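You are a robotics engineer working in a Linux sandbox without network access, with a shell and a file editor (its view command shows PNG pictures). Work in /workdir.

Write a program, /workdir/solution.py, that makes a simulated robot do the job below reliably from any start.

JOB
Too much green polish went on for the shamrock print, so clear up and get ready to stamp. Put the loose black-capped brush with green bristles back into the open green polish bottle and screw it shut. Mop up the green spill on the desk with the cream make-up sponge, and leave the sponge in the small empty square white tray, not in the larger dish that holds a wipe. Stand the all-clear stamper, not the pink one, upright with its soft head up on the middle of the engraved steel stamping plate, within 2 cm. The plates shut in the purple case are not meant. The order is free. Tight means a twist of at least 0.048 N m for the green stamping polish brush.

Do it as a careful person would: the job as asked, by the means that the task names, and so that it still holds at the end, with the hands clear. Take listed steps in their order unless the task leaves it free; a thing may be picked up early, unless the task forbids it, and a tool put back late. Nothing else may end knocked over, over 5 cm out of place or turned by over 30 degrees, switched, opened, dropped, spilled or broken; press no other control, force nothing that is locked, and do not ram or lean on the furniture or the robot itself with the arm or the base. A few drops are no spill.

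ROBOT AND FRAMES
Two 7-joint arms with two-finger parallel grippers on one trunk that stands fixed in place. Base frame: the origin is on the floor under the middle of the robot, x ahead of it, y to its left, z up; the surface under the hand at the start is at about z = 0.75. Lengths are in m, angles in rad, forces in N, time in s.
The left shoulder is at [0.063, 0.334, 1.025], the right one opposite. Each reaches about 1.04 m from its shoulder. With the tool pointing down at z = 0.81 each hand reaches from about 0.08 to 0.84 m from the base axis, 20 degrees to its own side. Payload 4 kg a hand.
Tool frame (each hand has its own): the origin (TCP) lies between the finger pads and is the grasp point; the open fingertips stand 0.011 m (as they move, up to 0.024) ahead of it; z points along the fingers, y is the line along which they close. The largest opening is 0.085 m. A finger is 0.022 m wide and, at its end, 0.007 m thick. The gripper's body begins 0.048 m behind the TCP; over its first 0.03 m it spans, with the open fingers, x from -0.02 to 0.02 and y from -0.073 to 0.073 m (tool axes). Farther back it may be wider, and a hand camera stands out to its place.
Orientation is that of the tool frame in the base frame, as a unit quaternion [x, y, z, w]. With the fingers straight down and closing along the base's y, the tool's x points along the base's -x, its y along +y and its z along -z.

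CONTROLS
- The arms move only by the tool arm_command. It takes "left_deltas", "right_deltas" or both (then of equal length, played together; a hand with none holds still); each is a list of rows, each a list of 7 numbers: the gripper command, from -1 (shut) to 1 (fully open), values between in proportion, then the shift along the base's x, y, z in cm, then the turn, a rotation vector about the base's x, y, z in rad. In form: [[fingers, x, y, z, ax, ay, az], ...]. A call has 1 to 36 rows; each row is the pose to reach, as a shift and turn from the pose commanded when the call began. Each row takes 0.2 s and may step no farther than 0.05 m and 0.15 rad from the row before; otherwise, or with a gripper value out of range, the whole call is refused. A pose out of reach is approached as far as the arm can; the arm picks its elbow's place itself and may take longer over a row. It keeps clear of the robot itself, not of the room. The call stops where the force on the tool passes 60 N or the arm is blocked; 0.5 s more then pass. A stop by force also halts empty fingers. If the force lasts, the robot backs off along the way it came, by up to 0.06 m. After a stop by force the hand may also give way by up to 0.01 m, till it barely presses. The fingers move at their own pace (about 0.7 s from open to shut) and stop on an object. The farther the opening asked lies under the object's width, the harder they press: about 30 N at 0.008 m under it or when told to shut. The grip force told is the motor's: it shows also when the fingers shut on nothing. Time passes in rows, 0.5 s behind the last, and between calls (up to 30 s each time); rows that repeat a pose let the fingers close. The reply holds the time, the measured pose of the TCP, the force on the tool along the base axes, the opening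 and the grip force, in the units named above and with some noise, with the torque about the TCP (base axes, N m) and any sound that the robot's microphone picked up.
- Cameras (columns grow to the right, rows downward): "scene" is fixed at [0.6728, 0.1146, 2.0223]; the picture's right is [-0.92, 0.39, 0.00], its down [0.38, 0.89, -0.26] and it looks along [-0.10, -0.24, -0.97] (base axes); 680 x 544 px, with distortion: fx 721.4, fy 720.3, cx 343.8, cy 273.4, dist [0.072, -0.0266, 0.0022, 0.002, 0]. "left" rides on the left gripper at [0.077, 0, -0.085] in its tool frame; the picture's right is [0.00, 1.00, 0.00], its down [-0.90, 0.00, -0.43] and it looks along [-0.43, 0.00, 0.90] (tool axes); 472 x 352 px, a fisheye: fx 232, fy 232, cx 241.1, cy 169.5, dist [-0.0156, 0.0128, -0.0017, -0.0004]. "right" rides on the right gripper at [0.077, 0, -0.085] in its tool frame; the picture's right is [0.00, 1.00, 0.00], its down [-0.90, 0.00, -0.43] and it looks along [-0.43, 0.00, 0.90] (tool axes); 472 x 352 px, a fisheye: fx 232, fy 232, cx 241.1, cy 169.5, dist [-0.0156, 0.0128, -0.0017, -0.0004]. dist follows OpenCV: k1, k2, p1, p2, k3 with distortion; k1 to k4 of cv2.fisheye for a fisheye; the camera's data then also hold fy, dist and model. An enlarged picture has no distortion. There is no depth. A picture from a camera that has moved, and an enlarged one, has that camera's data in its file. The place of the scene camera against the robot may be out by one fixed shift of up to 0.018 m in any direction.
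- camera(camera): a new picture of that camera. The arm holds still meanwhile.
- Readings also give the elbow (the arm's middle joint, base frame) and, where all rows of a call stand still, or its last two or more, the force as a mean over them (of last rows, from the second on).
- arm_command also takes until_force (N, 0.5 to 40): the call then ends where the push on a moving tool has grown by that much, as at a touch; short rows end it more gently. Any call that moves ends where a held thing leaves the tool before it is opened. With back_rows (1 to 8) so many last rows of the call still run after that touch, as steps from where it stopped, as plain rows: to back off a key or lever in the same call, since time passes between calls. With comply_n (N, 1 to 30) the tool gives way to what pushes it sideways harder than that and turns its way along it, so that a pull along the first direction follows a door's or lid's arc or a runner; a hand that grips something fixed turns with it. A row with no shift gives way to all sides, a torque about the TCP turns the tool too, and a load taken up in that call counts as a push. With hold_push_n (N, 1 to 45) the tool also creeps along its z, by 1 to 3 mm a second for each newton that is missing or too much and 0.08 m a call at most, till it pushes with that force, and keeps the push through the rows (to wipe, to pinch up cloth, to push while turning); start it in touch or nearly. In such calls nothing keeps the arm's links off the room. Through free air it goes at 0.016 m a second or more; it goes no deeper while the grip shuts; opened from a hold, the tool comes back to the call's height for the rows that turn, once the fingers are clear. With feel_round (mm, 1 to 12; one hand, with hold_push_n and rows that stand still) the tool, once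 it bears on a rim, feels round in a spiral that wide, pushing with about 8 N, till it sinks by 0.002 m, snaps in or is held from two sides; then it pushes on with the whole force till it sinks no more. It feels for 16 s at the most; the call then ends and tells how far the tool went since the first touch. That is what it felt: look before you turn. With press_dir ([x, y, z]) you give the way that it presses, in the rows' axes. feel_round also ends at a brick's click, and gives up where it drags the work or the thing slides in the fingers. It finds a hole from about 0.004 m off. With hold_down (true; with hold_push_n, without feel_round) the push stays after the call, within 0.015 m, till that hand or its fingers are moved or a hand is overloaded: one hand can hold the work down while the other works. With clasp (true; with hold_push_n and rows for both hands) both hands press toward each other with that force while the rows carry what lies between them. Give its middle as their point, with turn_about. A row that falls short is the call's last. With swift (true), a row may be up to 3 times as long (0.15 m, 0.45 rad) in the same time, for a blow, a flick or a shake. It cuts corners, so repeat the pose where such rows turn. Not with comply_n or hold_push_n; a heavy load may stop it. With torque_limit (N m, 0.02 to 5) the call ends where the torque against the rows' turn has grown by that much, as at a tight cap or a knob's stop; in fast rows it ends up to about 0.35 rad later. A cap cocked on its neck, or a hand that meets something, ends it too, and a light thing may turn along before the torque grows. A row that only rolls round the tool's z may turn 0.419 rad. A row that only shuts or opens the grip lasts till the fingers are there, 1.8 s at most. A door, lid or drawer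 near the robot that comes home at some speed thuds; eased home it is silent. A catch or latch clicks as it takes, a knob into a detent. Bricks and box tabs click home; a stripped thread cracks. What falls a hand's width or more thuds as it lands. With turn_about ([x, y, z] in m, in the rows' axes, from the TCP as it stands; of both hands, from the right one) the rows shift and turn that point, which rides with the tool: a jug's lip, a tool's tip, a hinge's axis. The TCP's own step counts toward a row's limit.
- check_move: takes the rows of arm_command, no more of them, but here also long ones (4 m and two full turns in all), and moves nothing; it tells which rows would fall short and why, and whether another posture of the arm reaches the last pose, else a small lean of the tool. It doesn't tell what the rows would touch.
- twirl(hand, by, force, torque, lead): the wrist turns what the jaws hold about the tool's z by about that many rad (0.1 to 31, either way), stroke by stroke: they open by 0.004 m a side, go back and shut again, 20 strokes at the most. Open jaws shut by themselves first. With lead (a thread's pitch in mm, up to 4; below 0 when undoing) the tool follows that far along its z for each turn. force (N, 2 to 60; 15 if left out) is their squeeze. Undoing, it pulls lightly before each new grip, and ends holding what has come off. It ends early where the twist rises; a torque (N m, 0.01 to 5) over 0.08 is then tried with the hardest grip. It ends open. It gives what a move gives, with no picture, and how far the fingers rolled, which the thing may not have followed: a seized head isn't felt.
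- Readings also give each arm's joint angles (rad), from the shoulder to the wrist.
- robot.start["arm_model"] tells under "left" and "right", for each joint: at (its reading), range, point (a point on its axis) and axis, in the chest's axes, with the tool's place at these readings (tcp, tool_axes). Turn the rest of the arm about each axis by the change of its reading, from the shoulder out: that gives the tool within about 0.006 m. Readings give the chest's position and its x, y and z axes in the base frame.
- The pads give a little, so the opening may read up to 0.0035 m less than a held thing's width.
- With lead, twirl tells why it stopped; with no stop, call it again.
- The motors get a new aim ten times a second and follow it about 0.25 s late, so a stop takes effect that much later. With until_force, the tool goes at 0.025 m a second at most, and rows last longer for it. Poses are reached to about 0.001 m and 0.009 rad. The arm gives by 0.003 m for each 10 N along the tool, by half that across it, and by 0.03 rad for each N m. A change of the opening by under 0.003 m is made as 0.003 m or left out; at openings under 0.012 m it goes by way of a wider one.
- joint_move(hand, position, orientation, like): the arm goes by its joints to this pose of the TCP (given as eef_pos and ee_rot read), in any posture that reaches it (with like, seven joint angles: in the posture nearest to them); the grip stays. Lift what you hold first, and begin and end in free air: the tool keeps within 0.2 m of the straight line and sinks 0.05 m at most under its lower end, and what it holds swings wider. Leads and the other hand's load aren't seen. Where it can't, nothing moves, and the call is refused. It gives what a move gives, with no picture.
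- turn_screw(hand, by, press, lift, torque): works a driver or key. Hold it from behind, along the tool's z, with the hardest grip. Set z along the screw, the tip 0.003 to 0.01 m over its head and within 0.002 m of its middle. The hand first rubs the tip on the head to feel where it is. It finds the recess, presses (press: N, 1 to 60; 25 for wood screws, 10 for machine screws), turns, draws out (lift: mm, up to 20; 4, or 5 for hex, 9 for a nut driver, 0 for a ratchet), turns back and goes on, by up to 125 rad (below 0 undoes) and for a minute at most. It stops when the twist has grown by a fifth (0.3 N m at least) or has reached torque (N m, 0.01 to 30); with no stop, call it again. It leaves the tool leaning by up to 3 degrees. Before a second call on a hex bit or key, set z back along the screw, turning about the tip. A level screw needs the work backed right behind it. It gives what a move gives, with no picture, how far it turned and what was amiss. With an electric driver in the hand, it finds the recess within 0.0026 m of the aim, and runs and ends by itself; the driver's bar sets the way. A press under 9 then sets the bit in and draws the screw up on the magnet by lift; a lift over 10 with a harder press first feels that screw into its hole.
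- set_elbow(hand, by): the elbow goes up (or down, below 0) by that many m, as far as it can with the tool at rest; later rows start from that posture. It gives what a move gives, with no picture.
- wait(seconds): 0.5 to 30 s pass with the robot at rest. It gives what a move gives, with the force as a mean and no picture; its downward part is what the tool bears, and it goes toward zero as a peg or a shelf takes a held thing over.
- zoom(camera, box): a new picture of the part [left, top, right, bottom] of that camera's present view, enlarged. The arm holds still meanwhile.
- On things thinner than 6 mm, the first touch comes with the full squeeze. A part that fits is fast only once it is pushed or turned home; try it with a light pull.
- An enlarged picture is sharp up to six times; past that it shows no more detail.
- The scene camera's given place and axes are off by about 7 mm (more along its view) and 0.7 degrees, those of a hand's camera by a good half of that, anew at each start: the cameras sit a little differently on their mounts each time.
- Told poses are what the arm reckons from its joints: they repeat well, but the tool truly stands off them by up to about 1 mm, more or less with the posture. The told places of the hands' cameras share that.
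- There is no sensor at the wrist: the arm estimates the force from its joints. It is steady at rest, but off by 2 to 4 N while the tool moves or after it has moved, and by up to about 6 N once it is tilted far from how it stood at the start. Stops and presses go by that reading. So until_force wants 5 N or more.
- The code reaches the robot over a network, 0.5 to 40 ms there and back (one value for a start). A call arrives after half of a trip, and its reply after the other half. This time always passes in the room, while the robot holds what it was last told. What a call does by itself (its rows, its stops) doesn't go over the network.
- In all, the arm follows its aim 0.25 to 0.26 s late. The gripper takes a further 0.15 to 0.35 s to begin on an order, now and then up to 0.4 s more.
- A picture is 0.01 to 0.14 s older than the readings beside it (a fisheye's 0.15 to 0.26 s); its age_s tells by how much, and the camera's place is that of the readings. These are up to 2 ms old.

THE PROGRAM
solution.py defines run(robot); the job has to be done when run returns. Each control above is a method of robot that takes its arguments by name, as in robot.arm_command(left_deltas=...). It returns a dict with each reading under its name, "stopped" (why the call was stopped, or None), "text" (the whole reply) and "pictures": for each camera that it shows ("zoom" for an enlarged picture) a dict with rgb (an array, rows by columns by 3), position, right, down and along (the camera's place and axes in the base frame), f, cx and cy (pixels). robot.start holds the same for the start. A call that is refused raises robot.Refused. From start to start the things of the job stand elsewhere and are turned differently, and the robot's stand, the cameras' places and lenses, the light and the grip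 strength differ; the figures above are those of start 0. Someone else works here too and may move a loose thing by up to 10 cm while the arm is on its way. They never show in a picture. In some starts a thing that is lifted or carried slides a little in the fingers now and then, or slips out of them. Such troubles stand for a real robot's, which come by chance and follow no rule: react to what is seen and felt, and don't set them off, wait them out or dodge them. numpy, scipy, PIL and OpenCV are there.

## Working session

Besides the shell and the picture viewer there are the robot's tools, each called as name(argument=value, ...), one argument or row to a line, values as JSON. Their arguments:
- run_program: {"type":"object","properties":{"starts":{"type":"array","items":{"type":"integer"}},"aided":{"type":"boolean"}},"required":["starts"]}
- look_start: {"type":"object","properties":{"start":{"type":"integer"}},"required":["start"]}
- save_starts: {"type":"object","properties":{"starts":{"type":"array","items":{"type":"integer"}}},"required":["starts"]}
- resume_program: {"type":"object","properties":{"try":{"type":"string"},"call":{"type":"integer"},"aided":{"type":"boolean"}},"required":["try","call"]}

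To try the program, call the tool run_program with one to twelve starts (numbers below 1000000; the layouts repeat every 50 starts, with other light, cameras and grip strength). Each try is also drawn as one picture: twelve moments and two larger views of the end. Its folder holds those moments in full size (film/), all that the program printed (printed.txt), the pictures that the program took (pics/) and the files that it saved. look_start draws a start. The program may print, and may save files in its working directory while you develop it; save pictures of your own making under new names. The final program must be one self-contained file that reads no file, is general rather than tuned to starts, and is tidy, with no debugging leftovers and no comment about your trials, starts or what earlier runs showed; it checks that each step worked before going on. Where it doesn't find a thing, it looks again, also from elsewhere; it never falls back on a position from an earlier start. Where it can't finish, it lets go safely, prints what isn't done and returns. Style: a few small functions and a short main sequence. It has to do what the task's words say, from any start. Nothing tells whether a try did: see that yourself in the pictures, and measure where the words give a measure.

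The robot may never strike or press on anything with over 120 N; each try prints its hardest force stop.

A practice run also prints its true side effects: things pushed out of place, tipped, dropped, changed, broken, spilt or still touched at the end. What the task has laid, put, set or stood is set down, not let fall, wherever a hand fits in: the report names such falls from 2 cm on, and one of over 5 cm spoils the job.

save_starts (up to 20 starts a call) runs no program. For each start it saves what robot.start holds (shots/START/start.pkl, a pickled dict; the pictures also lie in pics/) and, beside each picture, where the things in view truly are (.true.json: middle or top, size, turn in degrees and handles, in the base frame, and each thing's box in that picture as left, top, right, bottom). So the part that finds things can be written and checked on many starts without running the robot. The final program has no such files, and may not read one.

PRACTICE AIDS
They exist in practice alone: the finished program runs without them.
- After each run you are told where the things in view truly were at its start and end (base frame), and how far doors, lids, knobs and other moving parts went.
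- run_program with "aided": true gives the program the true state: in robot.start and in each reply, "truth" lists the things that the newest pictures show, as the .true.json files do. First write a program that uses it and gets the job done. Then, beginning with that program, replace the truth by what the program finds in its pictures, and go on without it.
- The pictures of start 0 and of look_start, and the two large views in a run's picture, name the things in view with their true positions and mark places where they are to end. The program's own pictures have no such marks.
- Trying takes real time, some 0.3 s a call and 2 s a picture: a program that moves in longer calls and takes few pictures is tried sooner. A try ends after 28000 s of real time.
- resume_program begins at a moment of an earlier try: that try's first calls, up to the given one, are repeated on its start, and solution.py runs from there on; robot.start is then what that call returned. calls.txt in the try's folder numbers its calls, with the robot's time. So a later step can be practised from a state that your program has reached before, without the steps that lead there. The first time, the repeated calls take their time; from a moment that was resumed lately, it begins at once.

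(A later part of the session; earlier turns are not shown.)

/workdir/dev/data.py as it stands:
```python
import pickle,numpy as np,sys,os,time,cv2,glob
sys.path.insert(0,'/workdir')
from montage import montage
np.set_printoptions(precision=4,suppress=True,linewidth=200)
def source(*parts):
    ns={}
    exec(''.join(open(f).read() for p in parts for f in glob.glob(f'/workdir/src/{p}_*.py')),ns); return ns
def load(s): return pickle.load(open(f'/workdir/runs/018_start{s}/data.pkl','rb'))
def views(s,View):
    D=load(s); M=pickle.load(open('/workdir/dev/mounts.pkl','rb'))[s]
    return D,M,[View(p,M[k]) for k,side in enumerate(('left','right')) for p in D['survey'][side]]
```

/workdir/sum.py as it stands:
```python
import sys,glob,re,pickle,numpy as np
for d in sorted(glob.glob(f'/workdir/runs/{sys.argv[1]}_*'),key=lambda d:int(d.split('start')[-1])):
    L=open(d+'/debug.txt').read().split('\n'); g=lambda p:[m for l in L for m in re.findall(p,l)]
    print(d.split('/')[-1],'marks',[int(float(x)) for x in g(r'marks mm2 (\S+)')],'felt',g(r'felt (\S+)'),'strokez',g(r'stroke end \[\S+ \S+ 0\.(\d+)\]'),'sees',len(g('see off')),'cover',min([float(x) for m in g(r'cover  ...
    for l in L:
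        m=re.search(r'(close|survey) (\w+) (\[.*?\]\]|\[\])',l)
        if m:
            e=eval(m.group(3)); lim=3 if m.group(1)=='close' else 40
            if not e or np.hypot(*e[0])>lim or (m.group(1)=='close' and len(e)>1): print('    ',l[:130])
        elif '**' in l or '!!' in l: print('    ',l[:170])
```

run_program(
  starts=[2003,2057,2108,2165,2219,2270,2321,2375,2426,2480],
  aided=true,
)

```text
start 2003: the program ran to its end; ended at 669 s after 364 calls; force stops 0; side effects: none; picture: runs/049_start2003/film.png
truly, at the start (base frame, m): stamping polish bottle middle [0.656, -0.233, 0.768], turned 18.0 degrees; make-up sponge middle [0.41, 0.14, 0.761]; bead tray middle [0.424, -0.131, 0.755], turned 17.0 degrees; nail stamper middle [0.529, -0.089, 0.777], turned -18.0 degrees; spring stamping plate middle [0.668, -0.117, 0.753], turned -128.0 degrees; wipe dish middle [0.64, 0.185, 0.754], turned -86.0 degrees; lint-free wipe middle [0.645, 0.182, 0.755], its own corners [[0.609, 0.211, 0.755], [0.619, 0.152, 0.755], [0.68, 0.154, 0.755], [0.67, 0.213, 0.755]], 100% lying open; remover pump lid middle [0.757, 0.19, 0.849], turned to 0.1 degrees (shut 0.0, open 150.0); thirty second key middle [0.585, -0.585, 0.829], slid to -0.0 (shut 0.0, open 0.002); small hand towel middle [0.613, 0.338, 0.753], its own corners [[0.513, 0.441, 0.753], [0.507, 0.244, 0.753], [0.706, 0.238, 0.753], [0.712, 0.435, 0.753]], 100% lying open; scraper card middle [0.705, 0.048, 0.752], turned -12.0 degrees; emery board middle [0.588, -0.51, 0.752], turned 0.0 degrees; remover pump bottle middle [0.761, 0.19, 0.8], turned -90.0 degrees; small glass cup middle [0.72, -0.375, 0.765], turned -90.0 degrees; flowered table mat middle [0.655, -0.1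, 0.751], turned -90.0 degrees; green stamping polish brush middle [0.661, -0.125, 0.762], turned 116.0 degrees
truly, at the end (base frame, m): stamping polish bottle middle [0.664, -0.234, 0.768], turned 133.0 degrees; make-up sponge middle [0.423, -0.131, 0.765]; bead tray middle [0.424, -0.131, 0.755], turned 17.0 degrees; nail stamper middle [0.668, -0.117, 0.779], turned -18.0 degrees; spring stamping plate middle [0.668, -0.117, 0.753], turned -128.0 degrees; thirty second key middle [0.585, -0.585, 0.829], slid to -0.0 (shut 0.0, open 0.002); emery board middle [0.588, -0.51, 0.752], turned 0.0 degrees; sixty second key middle [0.585, -0.675, 0.829], slid to -0.0 (shut 0.0, open 0.002); plate case lid middle [0.65, 0.52, 0.782], turned to -0.0 degrees (shut 0.0, open 110.0); nail curing lamp middle [0.61, -0.63, 0.789], turned -90.0 degrees; love stamping plate middle [0.648, 0.518, 0.758], turned -89.0 degrees; plate case middle [0.648, 0.52, 0.765], turned -90.0 degrees; small hand towel middle [0.613, 0.338, 0.753], its own corners [[0.513, 0.441, 0.753], [0.507, 0.244, 0.753], [0.706, 0.238, 0.753], [0.712, 0.435, 0.753]], 100% lying open; gold stand practice nail middle [0.45, -0.72, 0.766], turned -90.0 degrees; purple stand practice nail middle [0.37, -0.72, 0.766], turned -90.0 degrees; small glass cup middle [0.72, -0.375, 0.765], turned -90.0 degrees
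truly, parts that move: remover pump lid turns from 0 (shut) to 150 (open) degrees: 0.1 at the start, 0.1 to 0.1 on the way, 0.1 at the end; thirty second key slides from 0 (shut) to 2 (open) mm: -0 at the start, -0 to -0 on the way, -0 at the end; plate case lid turns from 0 (shut) to 110 (open) degrees: -0 at the start, -0 to -0 on the way, -0 at the end; sixty second key slides from 0 (shut) to 2 (open) mm: -0 at the start, -0 to -0 on the way, -0 at the end; polish mixer switch slides from 0 (shut) to 9 (open) mm: 0 at the start, 0 to 0 on the way, 0 at the end; polish mixer cup slides from 0 (shut) to 3 (open) mm: -0 at the start, -0 to -0 on the way, -0 at the end
[114] mop_spill: the held thing slipped out of the fingers

start 2057: the program ran to its end; ended at 937 s after 546 calls; force stops 0; side effects: none; picture: runs/049_start2057/film.png
truly, at the start (base frame, m): stamping polish bottle middle [0.59, -0.204, 0.768], turned -61.0 degrees; make-up sponge middle [0.46, 0.19, 0.761]; bead tray middle [0.36, -0.387, 0.755], turned -168.0 degrees; nail stamper middle [0.618, -0.142, 0.777], turned -91.0 degrees; spring stamping plate middle [0.718, -0.067, 0.753], turned -128.0 degrees; thirty second key middle [0.635, -0.535, 0.829], slid to -0.0 (shut 0.0, open 0.002); emery board middle [0.638, -0.46, 0.752], turned 0.0 degrees; wipe dish middle [0.69, 0.235, 0.754], turned -86.0 degrees; lint-free wipe middle [0.695, 0.232, 0.755], its own corners [[0.659, 0.261, 0.755], [0.669, 0.202, 0.755], [0.73, 0.204, 0.755], [0.72, 0.263, 0.755]], 100% lying open; small glass cup middle [0.77, -0.325, 0.765], turned -90.0 degrees; remover pump lid middle [0.807, 0.24, 0.849], turned to 0.1 degrees (shut 0.0, open 150.0); green stamping polish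 brush middle [0.711, -0.075, 0.762], turned 116.0 degrees; scraper card middle [0.755, 0.098, 0.752], turned -12.0 degrees; flowered table mat middle [0.705, -0.05, 0.751], turned -90.0 degrees; nail curing lamp middle [0.66, -0.58, 0.789], turned -90.0 degrees
truly, at the end (base frame, m): stamping polish bottle middle [0.602, -0.204, 0.768], turned 73.0 degrees; make-up sponge middle [0.361, -0.387, 0.765]; bead tray middle [0.36, -0.387, 0.755], turned -168.0 degrees; nail stamper middle [0.718, -0.067, 0.779], turned -84.0 degrees; spring stamping plate middle [0.718, -0.066, 0.753], turned -128.0 degrees; thirty second key middle [0.635, -0.535, 0.829], slid to -0.0 (shut 0.0, open 0.002); sixty second key middle [0.635, -0.625, 0.829], slid to -0.0 (shut 0.0, open 0.002); emery board middle [0.638, -0.46, 0.752], turned 0.0 degrees; nail curing lamp middle [0.66, -0.58, 0.789], turned -90.0 degrees; purple stand practice nail middle [0.42, -0.67, 0.766], turned -90.0 degrees; gold stand practice nail middle [0.5, -0.67, 0.766], turned -90.0 degrees; small hand towel middle [0.663, 0.388, 0.753], its own corners [[0.563, 0.491, 0.753], [0.557, 0.294, 0.753], [0.756, 0.288, 0.753], [0.762, 0.485, 0.753]], 100% lying open; plate case lid middle [0.7, 0.57, 0.782], turned to -0.0 degrees (shut 0.0, open 110.0); blue stand practice nail middle [0.42, -0.73, 0.766], turned -90.0 degrees; silver stand practice nail middle [0.5, -0.73, 0.766], turned -90.0 degrees; love stamping plate middle [0.698, 0.568, 0.758], turned -89.0 degrees
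truly, parts that move: thirty second key slides from 0 (shut) to 2 (open) mm: -0 at the start, -0 to -0 on the way, -0 at the end; remover pump lid turns from 0 (shut) to 150 (open) degrees: 0.1 at the start, 0.1 to 0.1 on the way, 0.1 at the end; plate case lid turns from 0 (shut) to 110 (open) degrees: -0 at the start, -0 to -0 on the way, -0 at the end; sixty second key slides from 0 (shut) to 2 (open) mm: -0 at the start, -0 to -0 on the way, -0 at the end; polish mixer switch slides from 0 (shut) to 9 (open) mm: 0 at the start, 0 to 0 on the way, 0 at the end; polish mixer cup slides from 0 (shut) to 3 (open) mm: -0 at the start, -0 to -0 on the way, -0 at the end
[304] close_bottle: the brush won't lie so that it can be taken
[364] close_bottle: the brush won't lie so that it can be taken

start 2108: the program ran to its end; ended at 692 s after 366 calls; force stops 0; side effects: none; picture: runs/049_start2108/film.png
truly, at the start (base frame, m): stamping polish bottle middle [0.849, -0.304, 0.768], turned 163.0 degrees; make-up sponge middle [0.51, 0.14, 0.761]; bead tray middle [0.411, -0.149, 0.755], turned 121.0 degrees; nail stamper middle [0.755, -0.008, 0.777], turned 157.0 degrees; spring stamping plate middle [0.768, -0.117, 0.753], turned -128.0 degrees; thirty second key middle [0.685, -0.585, 0.829], slid to -0.0 (shut 0.0, open 0.002); emery board middle [0.688, -0.51, 0.752], turned 0.0 degrees; small glass cup middle [0.82, -0.375, 0.765], turned -90.0 degrees; nail curing lamp middle [0.71, -0.63, 0.789], turned -90.0 degrees; sixty second key middle [0.685, -0.675, 0.829], slid to -0.0 (shut 0.0, open 0.002); green stamping polish brush middle [0.761, -0.125, 0.762], turned 115.0 degrees; flowered table mat middle [0.755, -0.1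, 0.751], turned -90.0 degrees; clean-up brush middle [0.865, -0.409, 0.754], turned -86.0 degrees; wipe dish middle [0.74, 0.185, 0.754], turned -86.0 degrees; lint-free wipe middle [0.745, 0.182, 0.755], its own corners [[0.709, 0.211, 0.755], [0.719, 0.152, 0.755], [0.78, 0.154, 0.755], [0.77, 0.213, 0.755]], 100% lying open; gold stand practice nail middle [0.55, -0.72, 0.766], turned -90.0 degrees
truly, at the end (base frame, m): stamping polish bottle middle [0.848, -0.311, 0.768], turned -67.0 degrees; make-up sponge middle [0.412, -0.149, 0.765]; bead tray middle [0.411, -0.149, 0.755], turned 121.0 degrees; nail stamper middle [0.766, -0.119, 0.779], turned 156.0 degrees; spring stamping plate middle [0.768, -0.117, 0.753], turned -128.0 degrees; thirty second key middle [0.685, -0.585, 0.829], slid to -0.0 (shut 0.0, open 0.002); emery board middle [0.688, -0.51, 0.752], turned 0.0 degrees; purple stand practice nail middle [0.47, -0.72, 0.766], turned -90.0 degrees; sixty second key middle [0.685, -0.675, 0.829], slid to -0.0 (shut 0.0, open 0.002); gold stand practice nail middle [0.55, -0.72, 0.766], turned -90.0 degrees; nail curing lamp middle [0.71, -0.63, 0.789], turned -90.0 degrees; plate case lid middle [0.75, 0.52, 0.782], turned to -0.0 degrees (shut 0.0, open 110.0); small hand towel middle [0.713, 0.338, 0.753], its own corners [[0.613, 0.441, 0.753], [0.607, 0.244, 0.753], [0.806, 0.238, 0.753], [0.812, 0.435, 0.753]], 100% lying open; love stamping plate middle [0.748, 0.518, 0.758], turned -89.0 degrees; plate case middle [0.748, 0.52, 0.765], turned -90.0 degrees; blue stand practice nail middle [0.47, -0.78, 0.766], turned -90.0 degrees
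truly, parts that move: thirty second key slides from 0 (shut) to 2 (open) mm: -0 at the start, -0 to -0 on the way, -0 at the end; sixty second key slides from 0 (shut) to 2 (open) mm: -0 at the start, -0 to -0 on the way, -0 at the end; plate case lid turns from 0 (shut) to 110 (open) degrees: -0 at the start, -0 to -0 on the way, -0 at the end; remover pump lid turns from 0 (shut) to 150 (open) degrees: 0.1 at the start, 0.1 to 0.1 on the way, 0.1 at the end; polish mixer switch slides from 0 (shut) to 9 (open) mm: 0 at the start, 0 to 0 on the way, 0 at the end; polish mixer cup slides from 0 (shut) to 3 (open) mm: -0 at the start, -0 to -0 on the way, -0 at the end

start 2165: the program ran to its end; ended at 636 s after 339 calls; force stops 0; side effects: none; picture: runs/049_start2165/film.png
truly, at the start (base frame, m): stamping polish bottle middle [0.596, -0.028, 0.768], turned -54.0 degrees; make-up sponge middle [0.46, 0.09, 0.761]; bead tray middle [0.375, -0.381, 0.755], turned -60.0 degrees; nail stamper middle [0.822, -0.259, 0.777], turned 11.0 degrees; spring stamping plate middle [0.718, -0.167, 0.753], turned -128.0 degrees; green stamping polish brush middle [0.711, -0.175, 0.762], turned 116.0 degrees; small glass cup middle [0.77, -0.425, 0.765], turned -90.0 degrees; emery board middle [0.638, -0.56, 0.752], turned 0.0 degrees; flowered table mat middle [0.705, -0.15, 0.751], turned -90.0 degrees; wipe dish middle [0.69, 0.135, 0.754], turned -86.0 degrees; lint-free wipe middle [0.695, 0.132, 0.755], its own corners [[0.659, 0.161, 0.755], [0.669, 0.102, 0.755], [0.73, 0.104, 0.755], [0.72, 0.163, 0.755]], 100% lying open; thirty second key middle [0.635, -0.635, 0.829], slid to -0.0 (shut 0.0, open 0.002); clean-up brush middle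 [0.815, -0.459, 0.754], turned -86.0 degrees; scraper card middle [0.755, -0.002, 0.752], turned -12.0 degrees; remover pump lid middle [0.807, 0.14, 0.849], turned to 0.1 degrees (shut 0.0, open 150.0); small hand towel middle [0.663, 0.288, 0.753], its own corners [[0.563, 0.391, 0.753], [0.557, 0.194, 0.753], [0.756, 0.188, 0.753], [0.762, 0.385, 0.753]], 100% lying open
truly, at the end (base frame, m): stamping polish bottle middle [0.603, -0.027, 0.768], turned 83.0 degrees; make-up sponge middle [0.376, -0.382, 0.765]; bead tray middle [0.375, -0.381, 0.755], turned -60.0 degrees; nail stamper middle [0.718, -0.167, 0.779], turned 11.0 degrees; spring stamping plate middle [0.718, -0.166, 0.753], turned -128.0 degrees; thirty second key middle [0.635, -0.635, 0.829], slid to -0.0 (shut 0.0, open 0.002); emery board middle [0.638, -0.56, 0.752], turned 0.0 degrees; plate case lid middle [0.7, 0.47, 0.782], turned to -0.0 degrees (shut 0.0, open 110.0); love stamping plate middle [0.698, 0.468, 0.758], turned -89.0 degrees; plate case middle [0.698, 0.47, 0.765], turned -90.0 degrees; sixty second key middle [0.635, -0.725, 0.829], slid to -0.0 (shut 0.0, open 0.002); nail curing lamp middle [0.66, -0.68, 0.789], turned -90.0 degrees; small hand towel middle [0.663, 0.288, 0.753], its own corners [[0.563, 0.391, 0.753], [0.557, 0.194, 0.753], [0.756, 0.188, 0.753], [0.762, 0.385, 0.753]], 100% lying open; purple stand practice nail middle [0.42, -0.77, 0.766], turned -90.0 degrees; gold stand practice nail middle [0.5, -0.77, 0.766], turned -90.0 degrees; small glass cup middle [0.77, -0.425, 0.765], turned -90.0 degrees
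truly, parts that move: thirty second key slides from 0 (shut) to 2 (open) mm: -0 at the start, -0 to -0 on the way, -0 at the end; remover pump lid turns from 0 (shut) to 150 (open) degrees: 0.1 at the start, 0.1 to 0.1 on the way, 0.1 at the end; polish mixer switch slides from 0 (shut) to 9 (open) mm: 0 at the start, 0 to 0 on the way, 0 at the end; plate case lid turns from 0 (shut) to 110 (open) degrees: -0 at the start, -0 to -0 on the way, -0 at the end; sixty second key slides from 0 (shut) to 2 (open) mm: -0 at the start, -0 to -0 on the way, -0 at the end; polish mixer cup slides from 0 (shut) to 3 (open) mm: -0 at the start, -0 to -0 on the way, -0 at the end

start 2219: the program ran to its end; ended at 655 s after 340 calls; force stops 0; side effects: none; picture: runs/049_start2219/film.png
truly, at the start (base frame, m): stamping polish bottle middle [0.606, -0.189, 0.768], turned 48.0 degrees; make-up sponge middle [0.41, 0.14, 0.761]; bead tray middle [0.336, -0.139, 0.755], turned 0.0 degrees; nail stamper middle [0.545, -0.131, 0.777], turned -94.0 degrees; spring stamping plate middle [0.668, -0.117, 0.753], turned -128.0 degrees; remover pump lid middle [0.757, 0.19, 0.849], turned to 0.1 degrees (shut 0.0, open 150.0); lint-free wipe middle [0.645, 0.182, 0.755], its own corners [[0.609, 0.211, 0.755], [0.619, 0.152, 0.755], [0.68, 0.154, 0.755], [0.67, 0.213, 0.755]], 100% lying open; wipe dish middle [0.64, 0.185, 0.754], turned -86.0 degrees; remover pump bottle middle [0.761, 0.19, 0.8], turned -90.0 degrees; scraper card middle [0.705, 0.048, 0.752], turned -12.0 degrees; small hand towel middle [0.613, 0.338, 0.753], its own corners [[0.513, 0.441, 0.753], [0.507, 0.244, 0.753], [0.706, 0.238, 0.753], [0.712, 0.435, 0.753]], 100%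 lying open; thirty second key middle [0.585, -0.585, 0.829], slid to -0.0 (shut 0.0, open 0.002); emery board middle [0.588, -0.51, 0.752], turned 0.0 degrees; flowered table mat middle [0.655, -0.1, 0.751], turned -90.0 degrees; lint roller middle [0.822, 0.23, 0.776], turned -90.0 degrees; green stamping polish brush middle [0.661, -0.125, 0.762], turned 116.0 degrees
truly, at the end (base frame, m): stamping polish bottle middle [0.615, -0.193, 0.768], turned 169.0 degrees; make-up sponge middle [0.338, -0.141, 0.765]; bead tray middle [0.336, -0.139, 0.755], turned 0.0 degrees; nail stamper middle [0.668, -0.118, 0.779], turned -95.0 degrees; spring stamping plate middle [0.668, -0.117, 0.753], turned -128.0 degrees; thirty second key middle [0.585, -0.585, 0.829], slid to -0.0 (shut 0.0, open 0.002); emery board middle [0.588, -0.51, 0.752], turned 0.0 degrees; sixty second key middle [0.585, -0.675, 0.829], slid to -0.0 (shut 0.0, open 0.002); plate case lid middle [0.65, 0.52, 0.782], turned to -0.0 degrees (shut 0.0, open 110.0); nail curing lamp middle [0.61, -0.63, 0.789], turned -90.0 degrees; love stamping plate middle [0.648, 0.518, 0.758], turned -89.0 degrees; plate case middle [0.648, 0.52, 0.765], turned -90.0 degrees; small hand towel middle [0.613, 0.338, 0.753], its own corners [[0.513, 0.441, 0.753], [0.507, 0.244, 0.753], [0.706, 0.238, 0.753], [0.712, 0.435, 0.753]], 100% lying open; gold stand practice nail middle [0.45, -0.72, 0.766], turned -90.0 degrees; purple stand practice nail middle [0.37, -0.72, 0.766], turned -90.0 degrees; small glass cup middle [0.72, -0.375, 0.765], turned -90.0 degrees
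truly, parts that move: remover pump lid turns from 0 (shut) to 150 (open) degrees: 0.1 at the start, 0.1 to 0.1 on the way, 0.1 at the end; thirty second key slides from 0 (shut) to 2 (open) mm: -0 at the start, -0 to -0 on the way, -0 at the end; plate case lid turns from 0 (shut) to 110 (open) degrees: -0 at the start, -0 to -0 on the way, -0 at the end; sixty second key slides from 0 (shut) to 2 (open) mm: -0 at the start, -0 to -0 on the way, -0 at the end; polish mixer switch slides from 0 (shut) to 9 (open) mm: 0 at the start, 0 to 0 on the way, 0 at the end; polish mixer cup slides from 0 (shut) to 3 (open) mm: -0 at the start, -0 to -0 on the way, -0 at the end

start 2270: the program ran to its end; ended at 638 s after 340 calls; force stops 0; side effects: none; picture: runs/049_start2270/film.png
truly, at the start (base frame, m): stamping polish bottle middle [0.643, -0.145, 0.768], turned -43.0 degrees; make-up sponge middle [0.46, 0.19, 0.761]; bead tray middle [0.338, 0.021, 0.755], turned -45.0 degrees; nail stamper middle [0.673, -0.203, 0.777], turned -122.0 degrees; spring stamping plate middle [0.718, -0.067, 0.753], turned -128.0 degrees; thirty second key middle [0.635, -0.535, 0.829], slid to -0.0 (shut 0.0, open 0.002); emery board middle [0.638, -0.46, 0.752], turned 0.0 degrees; wipe dish middle [0.69, 0.235, 0.754], turned -86.0 degrees; lint-free wipe middle [0.695, 0.232, 0.755], its own corners [[0.659, 0.261, 0.755], [0.669, 0.202, 0.755], [0.73, 0.204, 0.755], [0.72, 0.263, 0.755]], 100% lying open; small glass cup middle [0.77, -0.325, 0.765], turned -90.0 degrees; remover pump lid middle [0.807, 0.24, 0.849], turned to 0.1 degrees (shut 0.0, open 150.0); small hand towel middle [0.662, 0.388, 0.753], its own corners [[0.563, 0.492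, 0.753], [0.557, 0.294, 0.753], [0.756, 0.288, 0.753], [0.762, 0.485, 0.753]], 100% lying open; green stamping polish brush middle [0.711, -0.075, 0.762], turned 116.0 degrees; nail curing lamp middle [0.66, -0.58, 0.789], turned -90.0 degrees; flowered table mat middle [0.705, -0.05, 0.751], turned -90.0 degrees; clean-up brush middle [0.816, -0.359, 0.754], turned -86.0 degrees
truly, at the end (base frame, m): stamping polish bottle middle [0.649, -0.144, 0.768], turned 81.0 degrees; make-up sponge middle [0.338, 0.021, 0.765]; bead tray middle [0.338, 0.021, 0.755], turned -45.0 degrees; nail stamper middle [0.716, -0.067, 0.779], turned -122.0 degrees; spring stamping plate middle [0.718, -0.066, 0.753], turned -128.0 degrees; thirty second key middle [0.635, -0.535, 0.829], slid to -0.0 (shut 0.0, open 0.002); sixty second key middle [0.635, -0.625, 0.829], slid to -0.0 (shut 0.0, open 0.002); emery board middle [0.638, -0.46, 0.752], turned 0.0 degrees; nail curing lamp middle [0.66, -0.58, 0.789], turned -90.0 degrees; purple stand practice nail middle [0.42, -0.67, 0.766], turned -90.0 degrees; gold stand practice nail middle [0.5, -0.67, 0.766], turned -90.0 degrees; small hand towel middle [0.662, 0.388, 0.753], its own corners [[0.563, 0.492, 0.753], [0.557, 0.294, 0.753], [0.756, 0.288, 0.753], [0.762, 0.485, 0.753]], 100% lying open; plate case lid middle [0.7, 0.57, 0.782], turned to -0.0 degrees (shut 0.0, open 110.0); blue stand practice nail middle [0.42, -0.73, 0.766], turned -90.0 degrees; silver stand practice nail middle [0.5, -0.73, 0.766], turned -90.0 degrees; love stamping plate middle [0.698, 0.568, 0.758], turned -88.0 degrees
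truly, parts that move: thirty second key slides from 0 (shut) to 2 (open) mm: -0 at the start, -0 to -0 on the way, -0 at the end; remover pump lid turns from 0 (shut) to 150 (open) degrees: 0.1 at the start, 0.1 to 0.1 on the way, 0.1 at the end; sixty second key slides from 0 (shut) to 2 (open) mm: -0 at the start, -0 to -0 on the way, -0 at the end; plate case lid turns from 0 (shut) to 110 (open) degrees: -0 at the start, -0 to -0 on the way, -0 at the end; polish mixer switch slides from 0 (shut) to 9 (open) mm: 0 at the start, 0 to 0 on the way, 0 at the end; polish mixer cup slides from 0 (shut) to 3 (open) mm: -0 at the start, -0 to -0 on the way, -0 at the end

start 2321: the program ran to its end; ended at 652 s after 343 calls; force stops 0; side effects: none; picture: runs/049_start2321/film.png
truly, at the start (base frame, m): stamping polish bottle middle [0.723, -0.157, 0.768], turned 133.0 degrees; make-up sponge middle [0.46, 0.19, 0.761]; bead tray middle [0.507, -0.341, 0.755], turned 76.0 degrees; nail stamper middle [0.807, -0.17, 0.777], turned 140.0 degrees; spring stamping plate middle [0.718, -0.067, 0.753], turned -128.0 degrees; thirty second key middle [0.635, -0.535, 0.829], slid to -0.0 (shut 0.0, open 0.002); wipe dish middle [0.69, 0.235, 0.754], turned -86.0 degrees; lint-free wipe middle [0.695, 0.232, 0.755], its own corners [[0.659, 0.261, 0.755], [0.669, 0.202, 0.755], [0.73, 0.204, 0.755], [0.72, 0.263, 0.755]], 100% lying open; emery board middle [0.638, -0.46, 0.752], turned 0.0 degrees; flowered table mat middle [0.705, -0.05, 0.751], turned -90.0 degrees; scraper card middle [0.755, 0.098, 0.752], turned -12.0 degrees; green stamping polish brush middle [0.711, -0.075, 0.762], turned 115.0 degrees; remover pump lid middle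 [0.807, 0.24, 0.849], turned to 0.1 degrees (shut 0.0, open 150.0); small glass cup middle [0.77, -0.325, 0.765], turned -90.0 degrees
truly, at the end (base frame, m): stamping polish bottle middle [0.732, -0.151, 0.768], turned -98.0 degrees; make-up sponge middle [0.508, -0.342, 0.765]; bead tray middle [0.507, -0.341, 0.755], turned 76.0 degrees; nail stamper middle [0.718, -0.068, 0.779], turned 140.0 degrees; spring stamping plate middle [0.718, -0.067, 0.753], turned -128.0 degrees; thirty second key middle [0.635, -0.535, 0.829], slid to -0.0 (shut 0.0, open 0.002); sixty second key middle [0.635, -0.625, 0.829], slid to -0.0 (shut 0.0, open 0.002); emery board middle [0.638, -0.46, 0.752], turned 0.0 degrees; nail curing lamp middle [0.66, -0.58, 0.789], turned -90.0 degrees; purple stand practice nail middle [0.42, -0.67, 0.766], turned -90.0 degrees; gold stand practice nail middle [0.5, -0.67, 0.766], turned -90.0 degrees; small hand towel middle [0.663, 0.388, 0.753], its own corners [[0.563, 0.491, 0.753], [0.557, 0.294, 0.753], [0.756, 0.288, 0.753], [0.762, 0.485, 0.753]], 100% lying open; plate case lid middle [0.7, 0.57, 0.782], turned to -0.0 degrees (shut 0.0, open 110.0); blue stand practice nail middle [0.42, -0.73, 0.766], turned -90.0 degrees; silver stand practice nail middle [0.5, -0.73, 0.766], turned -90.0 degrees; love stamping plate middle [0.698, 0.568, 0.758], turned -89.0 degrees
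truly, parts that move: thirty second key slides from 0 (shut) to 2 (open) mm: -0 at the start, -0 to -0 on the way, -0 at the end; remover pump lid turns from 0 (shut) to 150 (open) degrees: 0.1 at the start, 0.1 to 0.1 on the way, 0.1 at the end; plate case lid turns from 0 (shut) to 110 (open) degrees: -0 at the start, -0 to -0 on the way, -0 at the end; sixty second key slides from 0 (shut) to 2 (open) mm: -0 at the start, -0 to -0 on the way, -0 at the end; polish mixer switch slides from 0 (shut) to 9 (open) mm: 0 at the start, 0 to 0 on the way, 0 at the end; polish mixer cup slides from 0 (shut) to 3 (open) mm: -0 at the start, -0 to -0 on the way, -0 at the end

start 2375: the program ran to its end; ended at 634 s after 346 calls; force stops 0; side effects: none; picture: runs/049_start2375/film.png
truly, at the start (base frame, m): stamping polish bottle middle [0.749, -0.298, 0.768], turned -41.0 degrees; make-up sponge middle [0.46, 0.09, 0.761]; bead tray middle [0.323, -0.431, 0.755], turned -163.0 degrees; nail stamper middle [0.706, -0.057, 0.777], turned 166.0 degrees; spring stamping plate middle [0.718, -0.167, 0.753], turned -128.0 degrees; thirty second key middle [0.635, -0.635, 0.829], slid to -0.0 (shut 0.0, open 0.002); emery board middle [0.638, -0.56, 0.752], turned 0.0 degrees; small glass cup middle [0.77, -0.425, 0.765], turned -90.0 degrees; green stamping polish brush middle [0.711, -0.175, 0.762], turned 115.0 degrees; nail curing lamp middle [0.66, -0.68, 0.789], turned -90.0 degrees; flowered table mat middle [0.705, -0.15, 0.751], turned -90.0 degrees; sixty second key middle [0.635, -0.725, 0.829], slid to -0.0 (shut 0.0, open 0.002); clean-up brush middle [0.816, -0.459, 0.754], turned -86.0 degrees; polish mixer switch middle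 [0.864, -0.476, 0.794], slid to 0.0 (shut 0.0, open 0.009)
truly, at the end (base frame, m): stamping polish bottle middle [0.756, -0.3, 0.768], turned 111.0 degrees; make-up sponge middle [0.325, -0.431, 0.765]; bead tray middle [0.323, -0.431, 0.755], turned -163.0 degrees; nail stamper middle [0.717, -0.167, 0.779], turned 166.0 degrees; spring stamping plate middle [0.718, -0.167, 0.753], turned -128.0 degrees; thirty second key middle [0.635, -0.635, 0.829], slid to -0.0 (shut 0.0, open 0.002); emery board middle [0.638, -0.56, 0.752], turned 0.0 degrees; plate case lid middle [0.7, 0.47, 0.782], turned to -0.0 degrees (shut 0.0, open 110.0); love stamping plate middle [0.698, 0.468, 0.758], turned -88.0 degrees; plate case middle [0.698, 0.47, 0.765], turned -90.0 degrees; sixty second key middle [0.635, -0.725, 0.829], slid to -0.0 (shut 0.0, open 0.002); nail curing lamp middle [0.66, -0.68, 0.789], turned -90.0 degrees; small hand towel middle [0.662, 0.288, 0.753], its own corners [[0.563, 0.392, 0.753], [0.557, 0.194, 0.753], [0.756, 0.188, 0.753], [0.762, 0.385, 0.753]], 100% lying open; purple stand practice nail middle [0.42, -0.77, 0.766], turned -90.0 degrees; gold stand practice nail middle [0.5, -0.77, 0.766], turned -90.0 degrees; small glass cup middle [0.77, -0.425, 0.765], turned -90.0 degrees
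truly, parts that move: thirty second key slides from 0 (shut) to 2 (open) mm: -0 at the start, -0 to -0 on the way, -0 at the end; sixty second key slides from 0 (shut) to 2 (open) mm: -0 at the start, -0 to -0 on the way, -0 at the end; polish mixer switch slides from 0 (shut) to 9 (open) mm: 0 at the start, 0 to 0 on the way, 0 at the end; plate case lid turns from 0 (shut) to 110 (open) degrees: -0 at the start, -0 to -0 on the way, -0 at the end; remover pump lid turns from 0 (shut) to 150 (open) degrees: 0.1 at the start, 0.1 to 0.1 on the way, 0.1 at the end; polish mixer cup slides from 0 (shut) to 3 (open) mm: -0 at the start, -0 to -0 on the way, -0 at the end

start 2426: the program ran to its end; ended at 678 s after 367 calls; force stops 0; side effects: none; picture: runs/049_start2426/film.png
truly, at the start (base frame, m): stamping polish bottle middle [0.62, -0.116, 0.768], turned 17.0 degrees; make-up sponge middle [0.46, 0.14, 0.761]; bead tray middle [0.377, -0.111, 0.755], turned 68.0 degrees; nail stamper middle [0.779, -0.213, 0.777], turned -32.0 degrees; spring stamping plate middle [0.718, -0.117, 0.753], turned -128.0 degrees; wipe dish middle [0.69, 0.185, 0.754], turned -86.0 degrees; lint-free wipe middle [0.695, 0.182, 0.755], its own corners [[0.659, 0.211, 0.755], [0.669, 0.152, 0.755], [0.73, 0.154, 0.755], [0.72, 0.213, 0.755]], 100% lying open; remover pump lid middle [0.807, 0.19, 0.849], turned to 0.1 degrees (shut 0.0, open 150.0); small hand towel middle [0.663, 0.338, 0.753], its own corners [[0.563, 0.441, 0.753], [0.557, 0.244, 0.753], [0.756, 0.238, 0.753], [0.762, 0.435, 0.753]], 100% lying open; remover pump bottle middle [0.811, 0.19, 0.8], turned -90.0 degrees; scraper card middle [0.755, 0.048, 0.752], turned -12.0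 degrees; thirty second key middle [0.635, -0.585, 0.829], slid to -0.0 (shut 0.0, open 0.002); flowered table mat middle [0.705, -0.1, 0.751], turned -90.0 degrees; emery board middle [0.638, -0.51, 0.752], turned 0.0 degrees; lint roller middle [0.872, 0.23, 0.776], turned -90.0 degrees; green stamping polish brush middle [0.711, -0.125, 0.762], turned 116.0 degrees
truly, at the end (base frame, m): stamping polish bottle middle [0.627, -0.115, 0.768], turned 154.0 degrees; make-up sponge middle [0.377, -0.111, 0.765]; bead tray middle [0.377, -0.111, 0.755], turned 68.0 degrees; nail stamper middle [0.718, -0.117, 0.779], turned -32.0 degrees; spring stamping plate middle [0.718, -0.116, 0.753], turned -128.0 degrees; thirty second key middle [0.635, -0.585, 0.829], slid to -0.0 (shut 0.0, open 0.002); emery board middle [0.638, -0.51, 0.752], turned 0.0 degrees; sixty second key middle [0.635, -0.675, 0.829], slid to -0.0 (shut 0.0, open 0.002); nail curing lamp middle [0.66, -0.63, 0.789], turned -90.0 degrees; plate case lid middle [0.7, 0.52, 0.782], turned to -0.0 degrees (shut 0.0, open 110.0); purple stand practice nail middle [0.42, -0.72, 0.766], turned -90.0 degrees; love stamping plate middle [0.698, 0.518, 0.758], turned -89.0 degrees; plate case middle [0.698, 0.52, 0.765], turned -90.0 degrees; gold stand practice nail middle [0.5, -0.72, 0.766], turned -90.0 degrees; small hand towel middle [0.663, 0.338, 0.753], its own corners [[0.563, 0.441, 0.753], [0.557, 0.244, 0.753], [0.756, 0.238, 0.753], [0.762, 0.435, 0.753]], 100% lying open; blue stand practice nail middle [0.42, -0.78, 0.766], turned -90.0 degrees
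truly, parts that move: remover pump lid turns from 0 (shut) to 150 (open) degrees: 0.1 at the start, 0.1 to 0.1 on the way, 0.1 at the end; thirty second key slides from 0 (shut) to 2 (open) mm: -0 at the start, -0 to -0 on the way, -0 at the end; plate case lid turns from 0 (shut) to 110 (open) degrees: -0 at the start, -0 to -0 on the way, -0 at the end; sixty second key slides from 0 (shut) to 2 (open) mm: -0 at the start, -0 to -0 on the way, -0 at the end; polish mixer switch slides from 0 (shut) to 9 (open) mm: 0 at the start, 0 to 0 on the way, 0 at the end; polish mixer cup slides from 0 (shut) to 3 (open) mm: -0 at the start, -0 to -0 on the way, -0 at the end

start 2480: the program ran to its end; ended at 734 s after 417 calls; force stops 0; side effects: none; picture: runs/049_start2480/film.png
truly, at the start (base frame, m): stamping polish bottle middle [0.629, 0.02, 0.768], turned -179.0 degrees; make-up sponge middle [0.51, 0.14, 0.761]; bead tray middle [0.576, -0.121, 0.755], turned 171.0 degrees; nail stamper middle [0.685, -0.252, 0.777], turned 79.0 degrees; spring stamping plate middle [0.768, -0.117, 0.753], turned -128.0 degrees; wipe dish middle [0.74, 0.185, 0.754], turned -86.0 degrees; lint-free wipe middle [0.745, 0.182, 0.755], its own corners [[0.709, 0.211, 0.755], [0.719, 0.152, 0.755], [0.78, 0.154, 0.755], [0.77, 0.213, 0.755]], 100% lying open; emery board middle [0.688, -0.51, 0.752], turned 0.0 degrees; thirty second key middle [0.685, -0.585, 0.829], slid to -0.0 (shut 0.0, open 0.002); small hand towel middle [0.713, 0.338, 0.753], its own corners [[0.613, 0.441, 0.753], [0.607, 0.244, 0.753], [0.806, 0.238, 0.753], [0.812, 0.435, 0.753]], 100% lying open; remover pump lid middle [0.857, 0.19, 0.849], turned to 0.1 degrees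 (shut 0.0, open 150.0); small glass cup middle [0.82, -0.375, 0.765], turned -90.0 degrees; scraper card middle [0.805, 0.048, 0.752], turned -12.0 degrees; green stamping polish brush middle [0.761, -0.125, 0.762], turned 116.0 degrees; remover pump bottle middle [0.861, 0.19, 0.8], turned -90.0 degrees; flowered table mat middle [0.755, -0.1, 0.751], turned -90.0 degrees
truly, at the end (base frame, m): stamping polish bottle middle [0.638, 0.024, 0.768], turned -43.0 degrees; make-up sponge middle [0.575, -0.12, 0.765]; bead tray middle [0.576, -0.121, 0.755], turned 171.0 degrees; nail stamper middle [0.768, -0.117, 0.779], turned 80.0 degrees; spring stamping plate middle [0.768, -0.117, 0.753], turned -128.0 degrees; thirty second key middle [0.685, -0.585, 0.829], slid to -0.0 (shut 0.0, open 0.002); emery board middle [0.688, -0.51, 0.752], turned 0.0 degrees; purple stand practice nail middle [0.47, -0.72, 0.766], turned -90.0 degrees; sixty second key middle [0.685, -0.675, 0.829], slid to -0.0 (shut 0.0, open 0.002); gold stand practice nail middle [0.55, -0.72, 0.766], turned -90.0 degrees; nail curing lamp middle [0.71, -0.63, 0.789], turned -90.0 degrees; plate case lid middle [0.75, 0.52, 0.782], turned to -0.0 degrees (shut 0.0, open 110.0); small hand towel middle [0.713, 0.338, 0.753], its own corners [[0.613, 0.441, 0.753], [0.607, 0.244, 0.753], [0.806, 0.238, 0.753], [0.812, 0.435, 0.753]], 100% lying open; love stamping plate middle [0.748, 0.518, 0.758], turned -89.0 degrees; plate case middle [0.748, 0.52, 0.765], turned -90.0 degrees; winter stamping plate middle [0.75, 0.52, 0.755], turned -90.0 degrees
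truly, parts that move: thirty second key slides from 0 (shut) to 2 (open) mm: -0 at the start, -0 to -0 on the way, -0 at the end; remover pump lid turns from 0 (shut) to 150 (open) degrees: 0.1 at the start, 0.1 to 0.1 on the way, 0.1 at the end; sixty second key slides from 0 (shut) to 2 (open) mm: -0 at the start, -0 to -0 on the way, -0 at the end; plate case lid turns from 0 (shut) to 110 (open) degrees: -0 at the start, -0 to -0 on the way, -0 at the end; polish mixer switch slides from 0 (shut) to 9 (open) mm: 0 at the start, 0 to 0 on the way, 0 at the end; polish mixer cup slides from 0 (shut) to 3 (open) mm: -0 at the start, -0 to -0 on the way, -0 at the end
```

```bash
cd /workdir; python sum.py 049 | cut -c1-200 | awk '/^0/{n=0} n++<8'
```

```text
049_start2003 marks [1661, 243, 8, 0] felt ['55.7', '54.1', '52.3', '52.2'] strokez ['8098', '8081', '8084'] sees 2 cover 0.72 takes sp0 sp0 br0 br55 bo0 bo0 bo0 st0 grip ['21.1']
     [114] ** arm_command stopped in row 2 (right hand): the held thing left the tool; the commanded pose is now the measured one [] [0.4114, 0.1401, 0.8006]
     [114] !! mop_spill: the held thing slipped out of the fingers
049_start2057 marks [1619, 109, 10, 0] felt ['55.6', '54.0', '52.3', '52.2'] strokez ['8091', '8108', '8103', '8106'] sees 2 cover 0.75 takes sp0 br0 br5 br5 br5 br5 br5 br5 br55 bo0 bo0 bo0 st0 grip 
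     [60] ** TRUTH stamper moved [0.618, -0.142, 0.777] -> [0.609, -0.081, 0.777] tilt 0
     [62] ** TRUTH stamper moved [0.609, -0.081, 0.777] -> [0.605, -0.053, 0.777] tilt 0
     [63] survey stamper [[13.0, -89.0], [160.6, -266.6]]  5.0s
     [68] close stamper []  0.1s
     [72] close stamper []  0.1s
     [77] close stamper []  0.1s
     [82] close stamper []  0.1s
049_start2108 marks [1687, 429, 0] felt ['56.1', '54.5', '52.8', '52.6'] strokez ['8091', '8107', '8094', '8095'] sees 2 cover 0.66 takes sp0 br5 br55 bo15 bo0 bo0 bo0 bo15 st10 grip ['20.9']
     [213] ** TRUTH bottle moved [0.85, -0.304, 0.768] -> [0.846, -0.311, 0.768] tilt 1
049_start2165 marks [1720, 254, 0] felt ['55.5', '53.9', '52.1', '51.8'] strokez ['8103', '8087', '8111'] sees 2 cover 0.78 takes sp0 br0 br55 bo0 bo0 bo0 st10 grip ['21.0']
     [92] ** posture [-0.4  0.  -0.3  2.2  0.   0.9  0. ] [0.061, -0.336, 1.4459]
049_start2219 marks [1652, 144, 0] felt ['55.6', '53.9', '52.3', '52.3'] strokez ['807', '8108', '8106', '8104'] sees 2 cover 0.73 takes sp0 br0 br55 bo0 bo0 bo0 st0 grip ['36.0']
049_start2270 marks [1657, 214, 0] felt ['55.1', '53.2', '51.5', '51.4'] strokez ['8093', '8074', '8078'] sees 2 cover 0.73 takes sp0 br0 br55 bo0 bo0 bo0 st0 grip ['21.1']
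     [163] close sponge [[-2.3, -3.1]]  0.5s
     [167] close bottle [[-3.0, -0.4]]  1.9s
     [227] close bottle [[-2.8, -1.1]] (55.2, [0.76, 0.808], 263.0) 1.5s
     [326] close sponge [[-2.4, -3.1]]  0.6s
     [330] close bottle [[-3.1, -0.9]] (51.9, [0.756, 0.804], 84.0) 1.6s
049_start2321 marks [1690, 113, 0] felt ['55.9', '54.4', '52.1', '52.1'] strokez ['8098', '8111', '8104', '8122'] sees 2 cover 0.77 takes sp0 br0 br55 bo0 bo0 bo0 st10 grip ['43.1']
049_start2375 marks [1701, 314, 7, 0] felt ['54.9', '53.1', '51.5', '50.9'] strokez ['8107', '8105', '8101'] sees 2 cover 0.73 takes sp0 br0 br55 bo0 bo0 bo0 st0 grip ['38.8']
     [92] ** posture [-0.5 -0.1 -0.2  2.3 -0.   0.9  0. ] [0.0271, -0.3161, 1.4439]
049_start2426 marks [1635, 180, 26, 0] felt ['55.4', '53.9', '52.2', '52.1'] strokez ['811', '8105', '8115'] sees 2 cover 0.74 takes sp0 br0 br55 bo0 bo0 bo0 st5 grip ['40.4']
     [104] close sponge []  0.5s
     [108] close sponge []  0.1s
     [117] close sponge []  0.5s
     [121] close sponge []  0.5s
049_start2480 marks [1662, 43, 0] felt ['55.5', '54.0', '52.1', '51.9'] strokez ['8104', '8092', '8115'] sees 2 cover 0.79 takes sp0 br5 br55 bo0 bo0 bo0 st5 grip ['23.9']
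     [71] ** TRUTH stamper moved [0.685, -0.252, 0.777] -> [0.75, -0.214, 0.777] tilt 0
     [72] close stamper []  0.1s
     [76] close stamper []  0.1s
     [81] close stamper []  0.1s
     [86] close stamper []  0.1s
     [90] close stamper []  0.2s
     [94] close stamper []  0.1s
```

```bash
cd /workdir; grep -v "close plate\|close tray" runs/049_start2057/debug.txt | cut -c1-170 | sed -n 1,75p; echo; sed -n 8,32p runs/049_start2426/debug.txt | cut -c1-170; cat dev/lg.py
```

```text
[3] joint_move [ 0.1  0.2 -0.   1.8  0.   1.2  0.1] [0.4201, -0.2701, 1.0204] 16.8
[54] mounts [[1.9, -2.1, 1.0, -3.1, -2.7, -2.5], [1.1, 3.8, -3.6, -3.2, 4.0, 6.5]] 12.3s
[54] survey plate [[0.8, 0.6], [233.6, -54.6], [233.6, 127.8]]  18.1s
[60] ** TRUTH stamper moved [0.618, -0.142, 0.777] -> [0.609, -0.081, 0.777] tilt 0
[62] ** TRUTH stamper moved [0.609, -0.081, 0.777] -> [0.605, -0.053, 0.777] tilt 0
[63] survey stamper [[13.0, -89.0], [160.6, -266.6]]  5.0s
[68] close stamper []  0.1s
[72] close stamper []  0.1s
[77] close stamper []  0.1s
[82] close stamper []  0.1s
[86] close stamper []  0.1s
[90] close stamper []  0.1s
[140] survey stamper [[1.0, -0.2], [160.6, -266.6]]  6.4s
[145] close stamper [[1.0, -0.7]]  0.2s
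[149] close stamper [[1.5, -0.2]]  0.2s
[149] survey bottle [[0.6, 0.6], [-124.0, 247.5], [113.3, 121.3]] (770.0, [0.754, 0.769], 177.0) 3.5s
[154] close bottle [[0.7, -0.6]]  2.2s
[158] close bottle [[1.3, -0.2]]  1.9s
[158] survey brush [[-6.7, -7.4], [43.2, 146.7]]  3.8s
[163] close brush [[1.3, -0.6]]  1.0s
[167] close brush [[1.6, 0.3]]  0.9s
[167] survey tray [[0.0, 0.2], [408.0, 173.0], [402.0, 281.0]]  7.5s
[169] ** posture [-0.8 -0.  -0.5  2.3 -0.   0.9  0. ] [0.05, -0.3291, 1.4458]
[176] survey sponge [[0.8, -2.8], [348.4, -1.4], [548.3, 113.0]]  5.0s
[181] close sponge [[0.2, 0.2]]  0.7s
[185] close sponge [[0.3, 0.4]]  0.7s
[190] take sponge [0.4603 0.1904 0.782 ] heading 110 lean 0 0.0192 3.2 [ 0.6  1.2 -0.8  0.9  0.8  1.3  0.6]
[193] marks mm2 1619.5
[207] marks mm2 109.0
[221] marks mm2 10.5
[231] marks mm2 0.0
[247] close sponge [[-1.8, -0.1]]  0.6s
[251] close bottle [[1.2, -0.8]]  2.2s
[259] close stamper [[1.5, -0.2]]  0.2s
[263] close brush [[2.0, 0.4]]  1.3s
[269] take brush [ 0.72   -0.0675  0.7795] heading -135 lean 0 0.0152 32.0 [ 0.3  1.3 -0.2  0.5  0.2  1.4 -2.8]
[272] lower short by 0.0 [0.1 0.2] [-2.4, 3.2, 0.4] [ 0.2  1.3 -0.4  0.4  0.4  1.4 -0.9]
[279] close brush [[0.8, -0.0]]  0.9s
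[284] take brush [ 0.7498 -0.1292  0.7785] heading -30 lean 5 0.0152 32.9 [ 0.2  1.3 -0.4  0.6  0.5  1.3 -1. ]
[287] lower short by -0.4 [0.  0.2] [-1.5, 1.4, 0.8] [ 0.2  1.3 -0.4  0.6  0.5  1.3 -1. ]
[294] close brush [[1.0, -0.5]]  0.9s
[299] take brush [ 0.7499 -0.1297  0.7785] heading -30 lean 5 0.0155 33.2 [ 0.2  1.3 -0.4  0.6  0.5  1.3 -1. ]
[302] lower short by 0.3 [0.3 0.3] [-1.6, 1.5, 0.8] [ 0.2  1.3 -0.4  0.6  0.5  1.3 -1. ]
[304] !! close_bottle: the brush won't lie so that it can be taken
[307] joint_move [ 0.1  0.2 -0.   1.8  0.   1.2  0.1] [0.42, -0.2695, 1.0202] 514.5
[312] close bottle [[1.0, -0.1]]  1.6s
[320] close stamper [[1.5, -0.2]]  0.2s
[324] close brush [[0.9, 0.3]]  0.8s
[329] take brush [ 0.7509 -0.1289  0.7785] heading -30 lean 5 0.0155 32.6 [ 0.3  1.2  0.1  0.6 -0.1  1.3 -0.8]
[332] lower short by 0.2 [-0.1 -0.1] [-0.6, 0.5, 2.7] [ 0.3  1.2  0.1  0.6 -0.1  1.3 -0.8]
[339] close brush [[1.0, 0.3]]  0.9s
[344] take brush [ 0.75   -0.127   0.7785] heading -30 lean 5 0.0155 33.1 [ 0.3  1.2  0.1  0.6 -0.   1.2 -0.8]
[347] lower short by -0.7 [ 0.5 -0.1] [-1.2, 0.5, 0.9] [ 0.3  1.2  0.1  0.6 -0.1  1.3 -0.8]
[354] close brush [[0.7, 0.0]]  0.8s
[359] take brush [ 0.7507 -0.1262  0.7785] heading -30 lean 5 0.0155 32.8 [ 0.3  1.2  0.1  0.6 -0.   1.3 -0.8]
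[362] lower short by -0.3 [-0.8 -0.4] [-1.5, 0.2, 0.8] [ 0.3  1.2  0.1  0.6 -0.   1.3 -0.8]
[364] !! close_bottle: the brush won't lie so that it can be taken
[367] joint_move [ 0.1  0.2 -0.   1.8  0.   1.2  0.1] [0.4199, -0.2695, 1.0199] 606.5
[372] close bottle [[1.0, -0.1]]  2.7s
[380] close stamper [[1.5, -0.7]]  0.3s
[384] close brush [[0.9, -0.1]]  1.3s
[389] take brush [ 0.7509 -0.1253  0.7785] heading -30 lean 5 0.0152 32.2 [ 0.3  1.2  0.1  0.6 -0.1  1.3 -0.8]
[392] lower short by 0.2 [ 0.2 -0.1] [-1.2, 0.9, 2.7] [ 0.3  1.2  0.   0.7 -0.   1.2 -0.3]
[399] close brush [[0.3, -0.1]]  0.9s
[404] take brush [ 0.7353 -0.13    0.7765] heading -0 lean 55 0.0152 32.5 [ 0.8  1.1  0.6  1.8 -0.1 -0.4 -0.6]
[412] see off [-0.1 -0.9 28.8] axis [-0.0095  0.0073 -0.9999] mouth [ 0.5901 -0.2035  0.786 ] cover [0.83, 0.76] [0.59, -0.204, 0.768] [0.59, -0.205, 0.838] 1
[415] see off [0.  0.6 9.9] axis [-0.0117  0.0073 -0.9999] mouth [ 0.5899 -0.2036  0.786 ] cover [0.83, 0.75] [0.59, -0.204, 0.768] [0.59, -0.203, 0.819] 1
[417] lower short by 6.0 [1.5 0.7] [-1.9, 0.1, 0.7] [-0.1  0.7 -0.2  2.1 -1.9  0.3 -0.6]
[418] stroke end [0.5801, -0.2154, 0.8091] [-0.8, 1.8, 7.5] 33.3
[425] joint_move [ 0.1  0.2 -0.   1.8  0.   1.2  0.1] [0.4195, -0.2701, 1.0198] 722.5
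[430] close bottle [[0.6, -0.1]] (57.3, [0.76, 0.808], 267.0) 1.4s
[434] close bottle [[1.0, -0.0]] (57.8, [0.76, 0.808], 267.0) 1.5s
[439] felt 55.6
[444] take bottle [ 0.5949 -0.204   0.813 ] heading 144 lean 0 0.0163 32.8 [-0.1  0.9 -0.6  1.4  0.5  1.   1.9]
[445] stroke end [0.5996, -0.2023, 0.8108] [-2.4, 1.6, 22.4] 32.8

[72] close stamper [[-0.4, -1.3]]  0.2s
[72] survey bottle [[-1.5, -0.5], [-153.3, 111.8], [80.4, -18.5]] (770.0, [0.754, 0.769], 99.0) 5.4s
[77] close bottle [[-1.0, -1.3]]  1.9s
[81] close bottle [[-0.6, -1.0]]  1.8s
[81] survey brush [[-9.8, -9.2]]  3.8s
[86] close brush [[-0.9, -0.0]]  2.0s
[90] close brush [[-1.0, -0.1]]  1.3s
[90] survey tray [[-1.4, 0.2], [382.6, -45.4], [568.6, -91.0]]  11.0s
[95] close tray [[-0.9, -1.8]]  3.4s
[99] close tray [[-0.9, -1.3]]  3.0s
[99] survey sponge [[-0.4, -1.8], [274.4, -225.8], [-178.0, -535.4]]  5.5s
[104] close sponge []  0.5s
[108] close sponge []  0.1s
[113] close sponge [[-1.0, -1.5]]  0.6s
[117] close sponge []  0.5s
[121] close sponge []  0.5s
[126] close sponge [[-0.5, -1.3]]  0.5s
[131] take sponge [0.4595 0.1387 0.782 ] heading 110 lean 0 0.0208 2.7 [ 0.6  1.1 -0.6  1.1  0.6  1.1  0.7]
[134] marks mm2 1635.75
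[148] marks mm2 180.25
[162] marks mm2 26.0
[176] marks mm2 0.0
[187] close tray [[-0.9, -0.8]]  2.9s
[191] close sponge [[-1.7, -2.3]]  0.7s
[195] close bottle [[-0.7, -1.0]]  1.6s
from data import *
import warnings; warnings.simplefilter('ignore')
G=source('a','b','c'); globals().update(G)
def log(run): return pickle.load(open(glob.glob(f'/workdir/runs/{run}*/log.pkl')[0],'rb'))
def V(e): return [View(p,m) for p,m in (e[2] if e[0]!='insert' else e[1])]
def draw(v,shape,pose,c=(0,0,255),half=110,gamma=1.0,size=310):
    im=(255*(v.rgb/255)**gamma).astype(np.uint8)[...,::-1].copy()
    for col,p in shape(pose):
        uv=v.project(p); cv2.polylines(im,[cv2.convexHull((uv*16).astype(np.int32))],True,c,1,cv2.LINE_AA,4)
    m=np.concatenate([v.project(p) for _,p in shape(pose)]).mean(0)
    return cv2.resize(cv2.getRectSubPix(im,(2*half,2*half),tuple(m)),(size,size))
def show(ims,cols,labels=None,name='a'): cv2.imwrite(f'/workdir/view/{name}.png',montage(ims,cols,labels))
```

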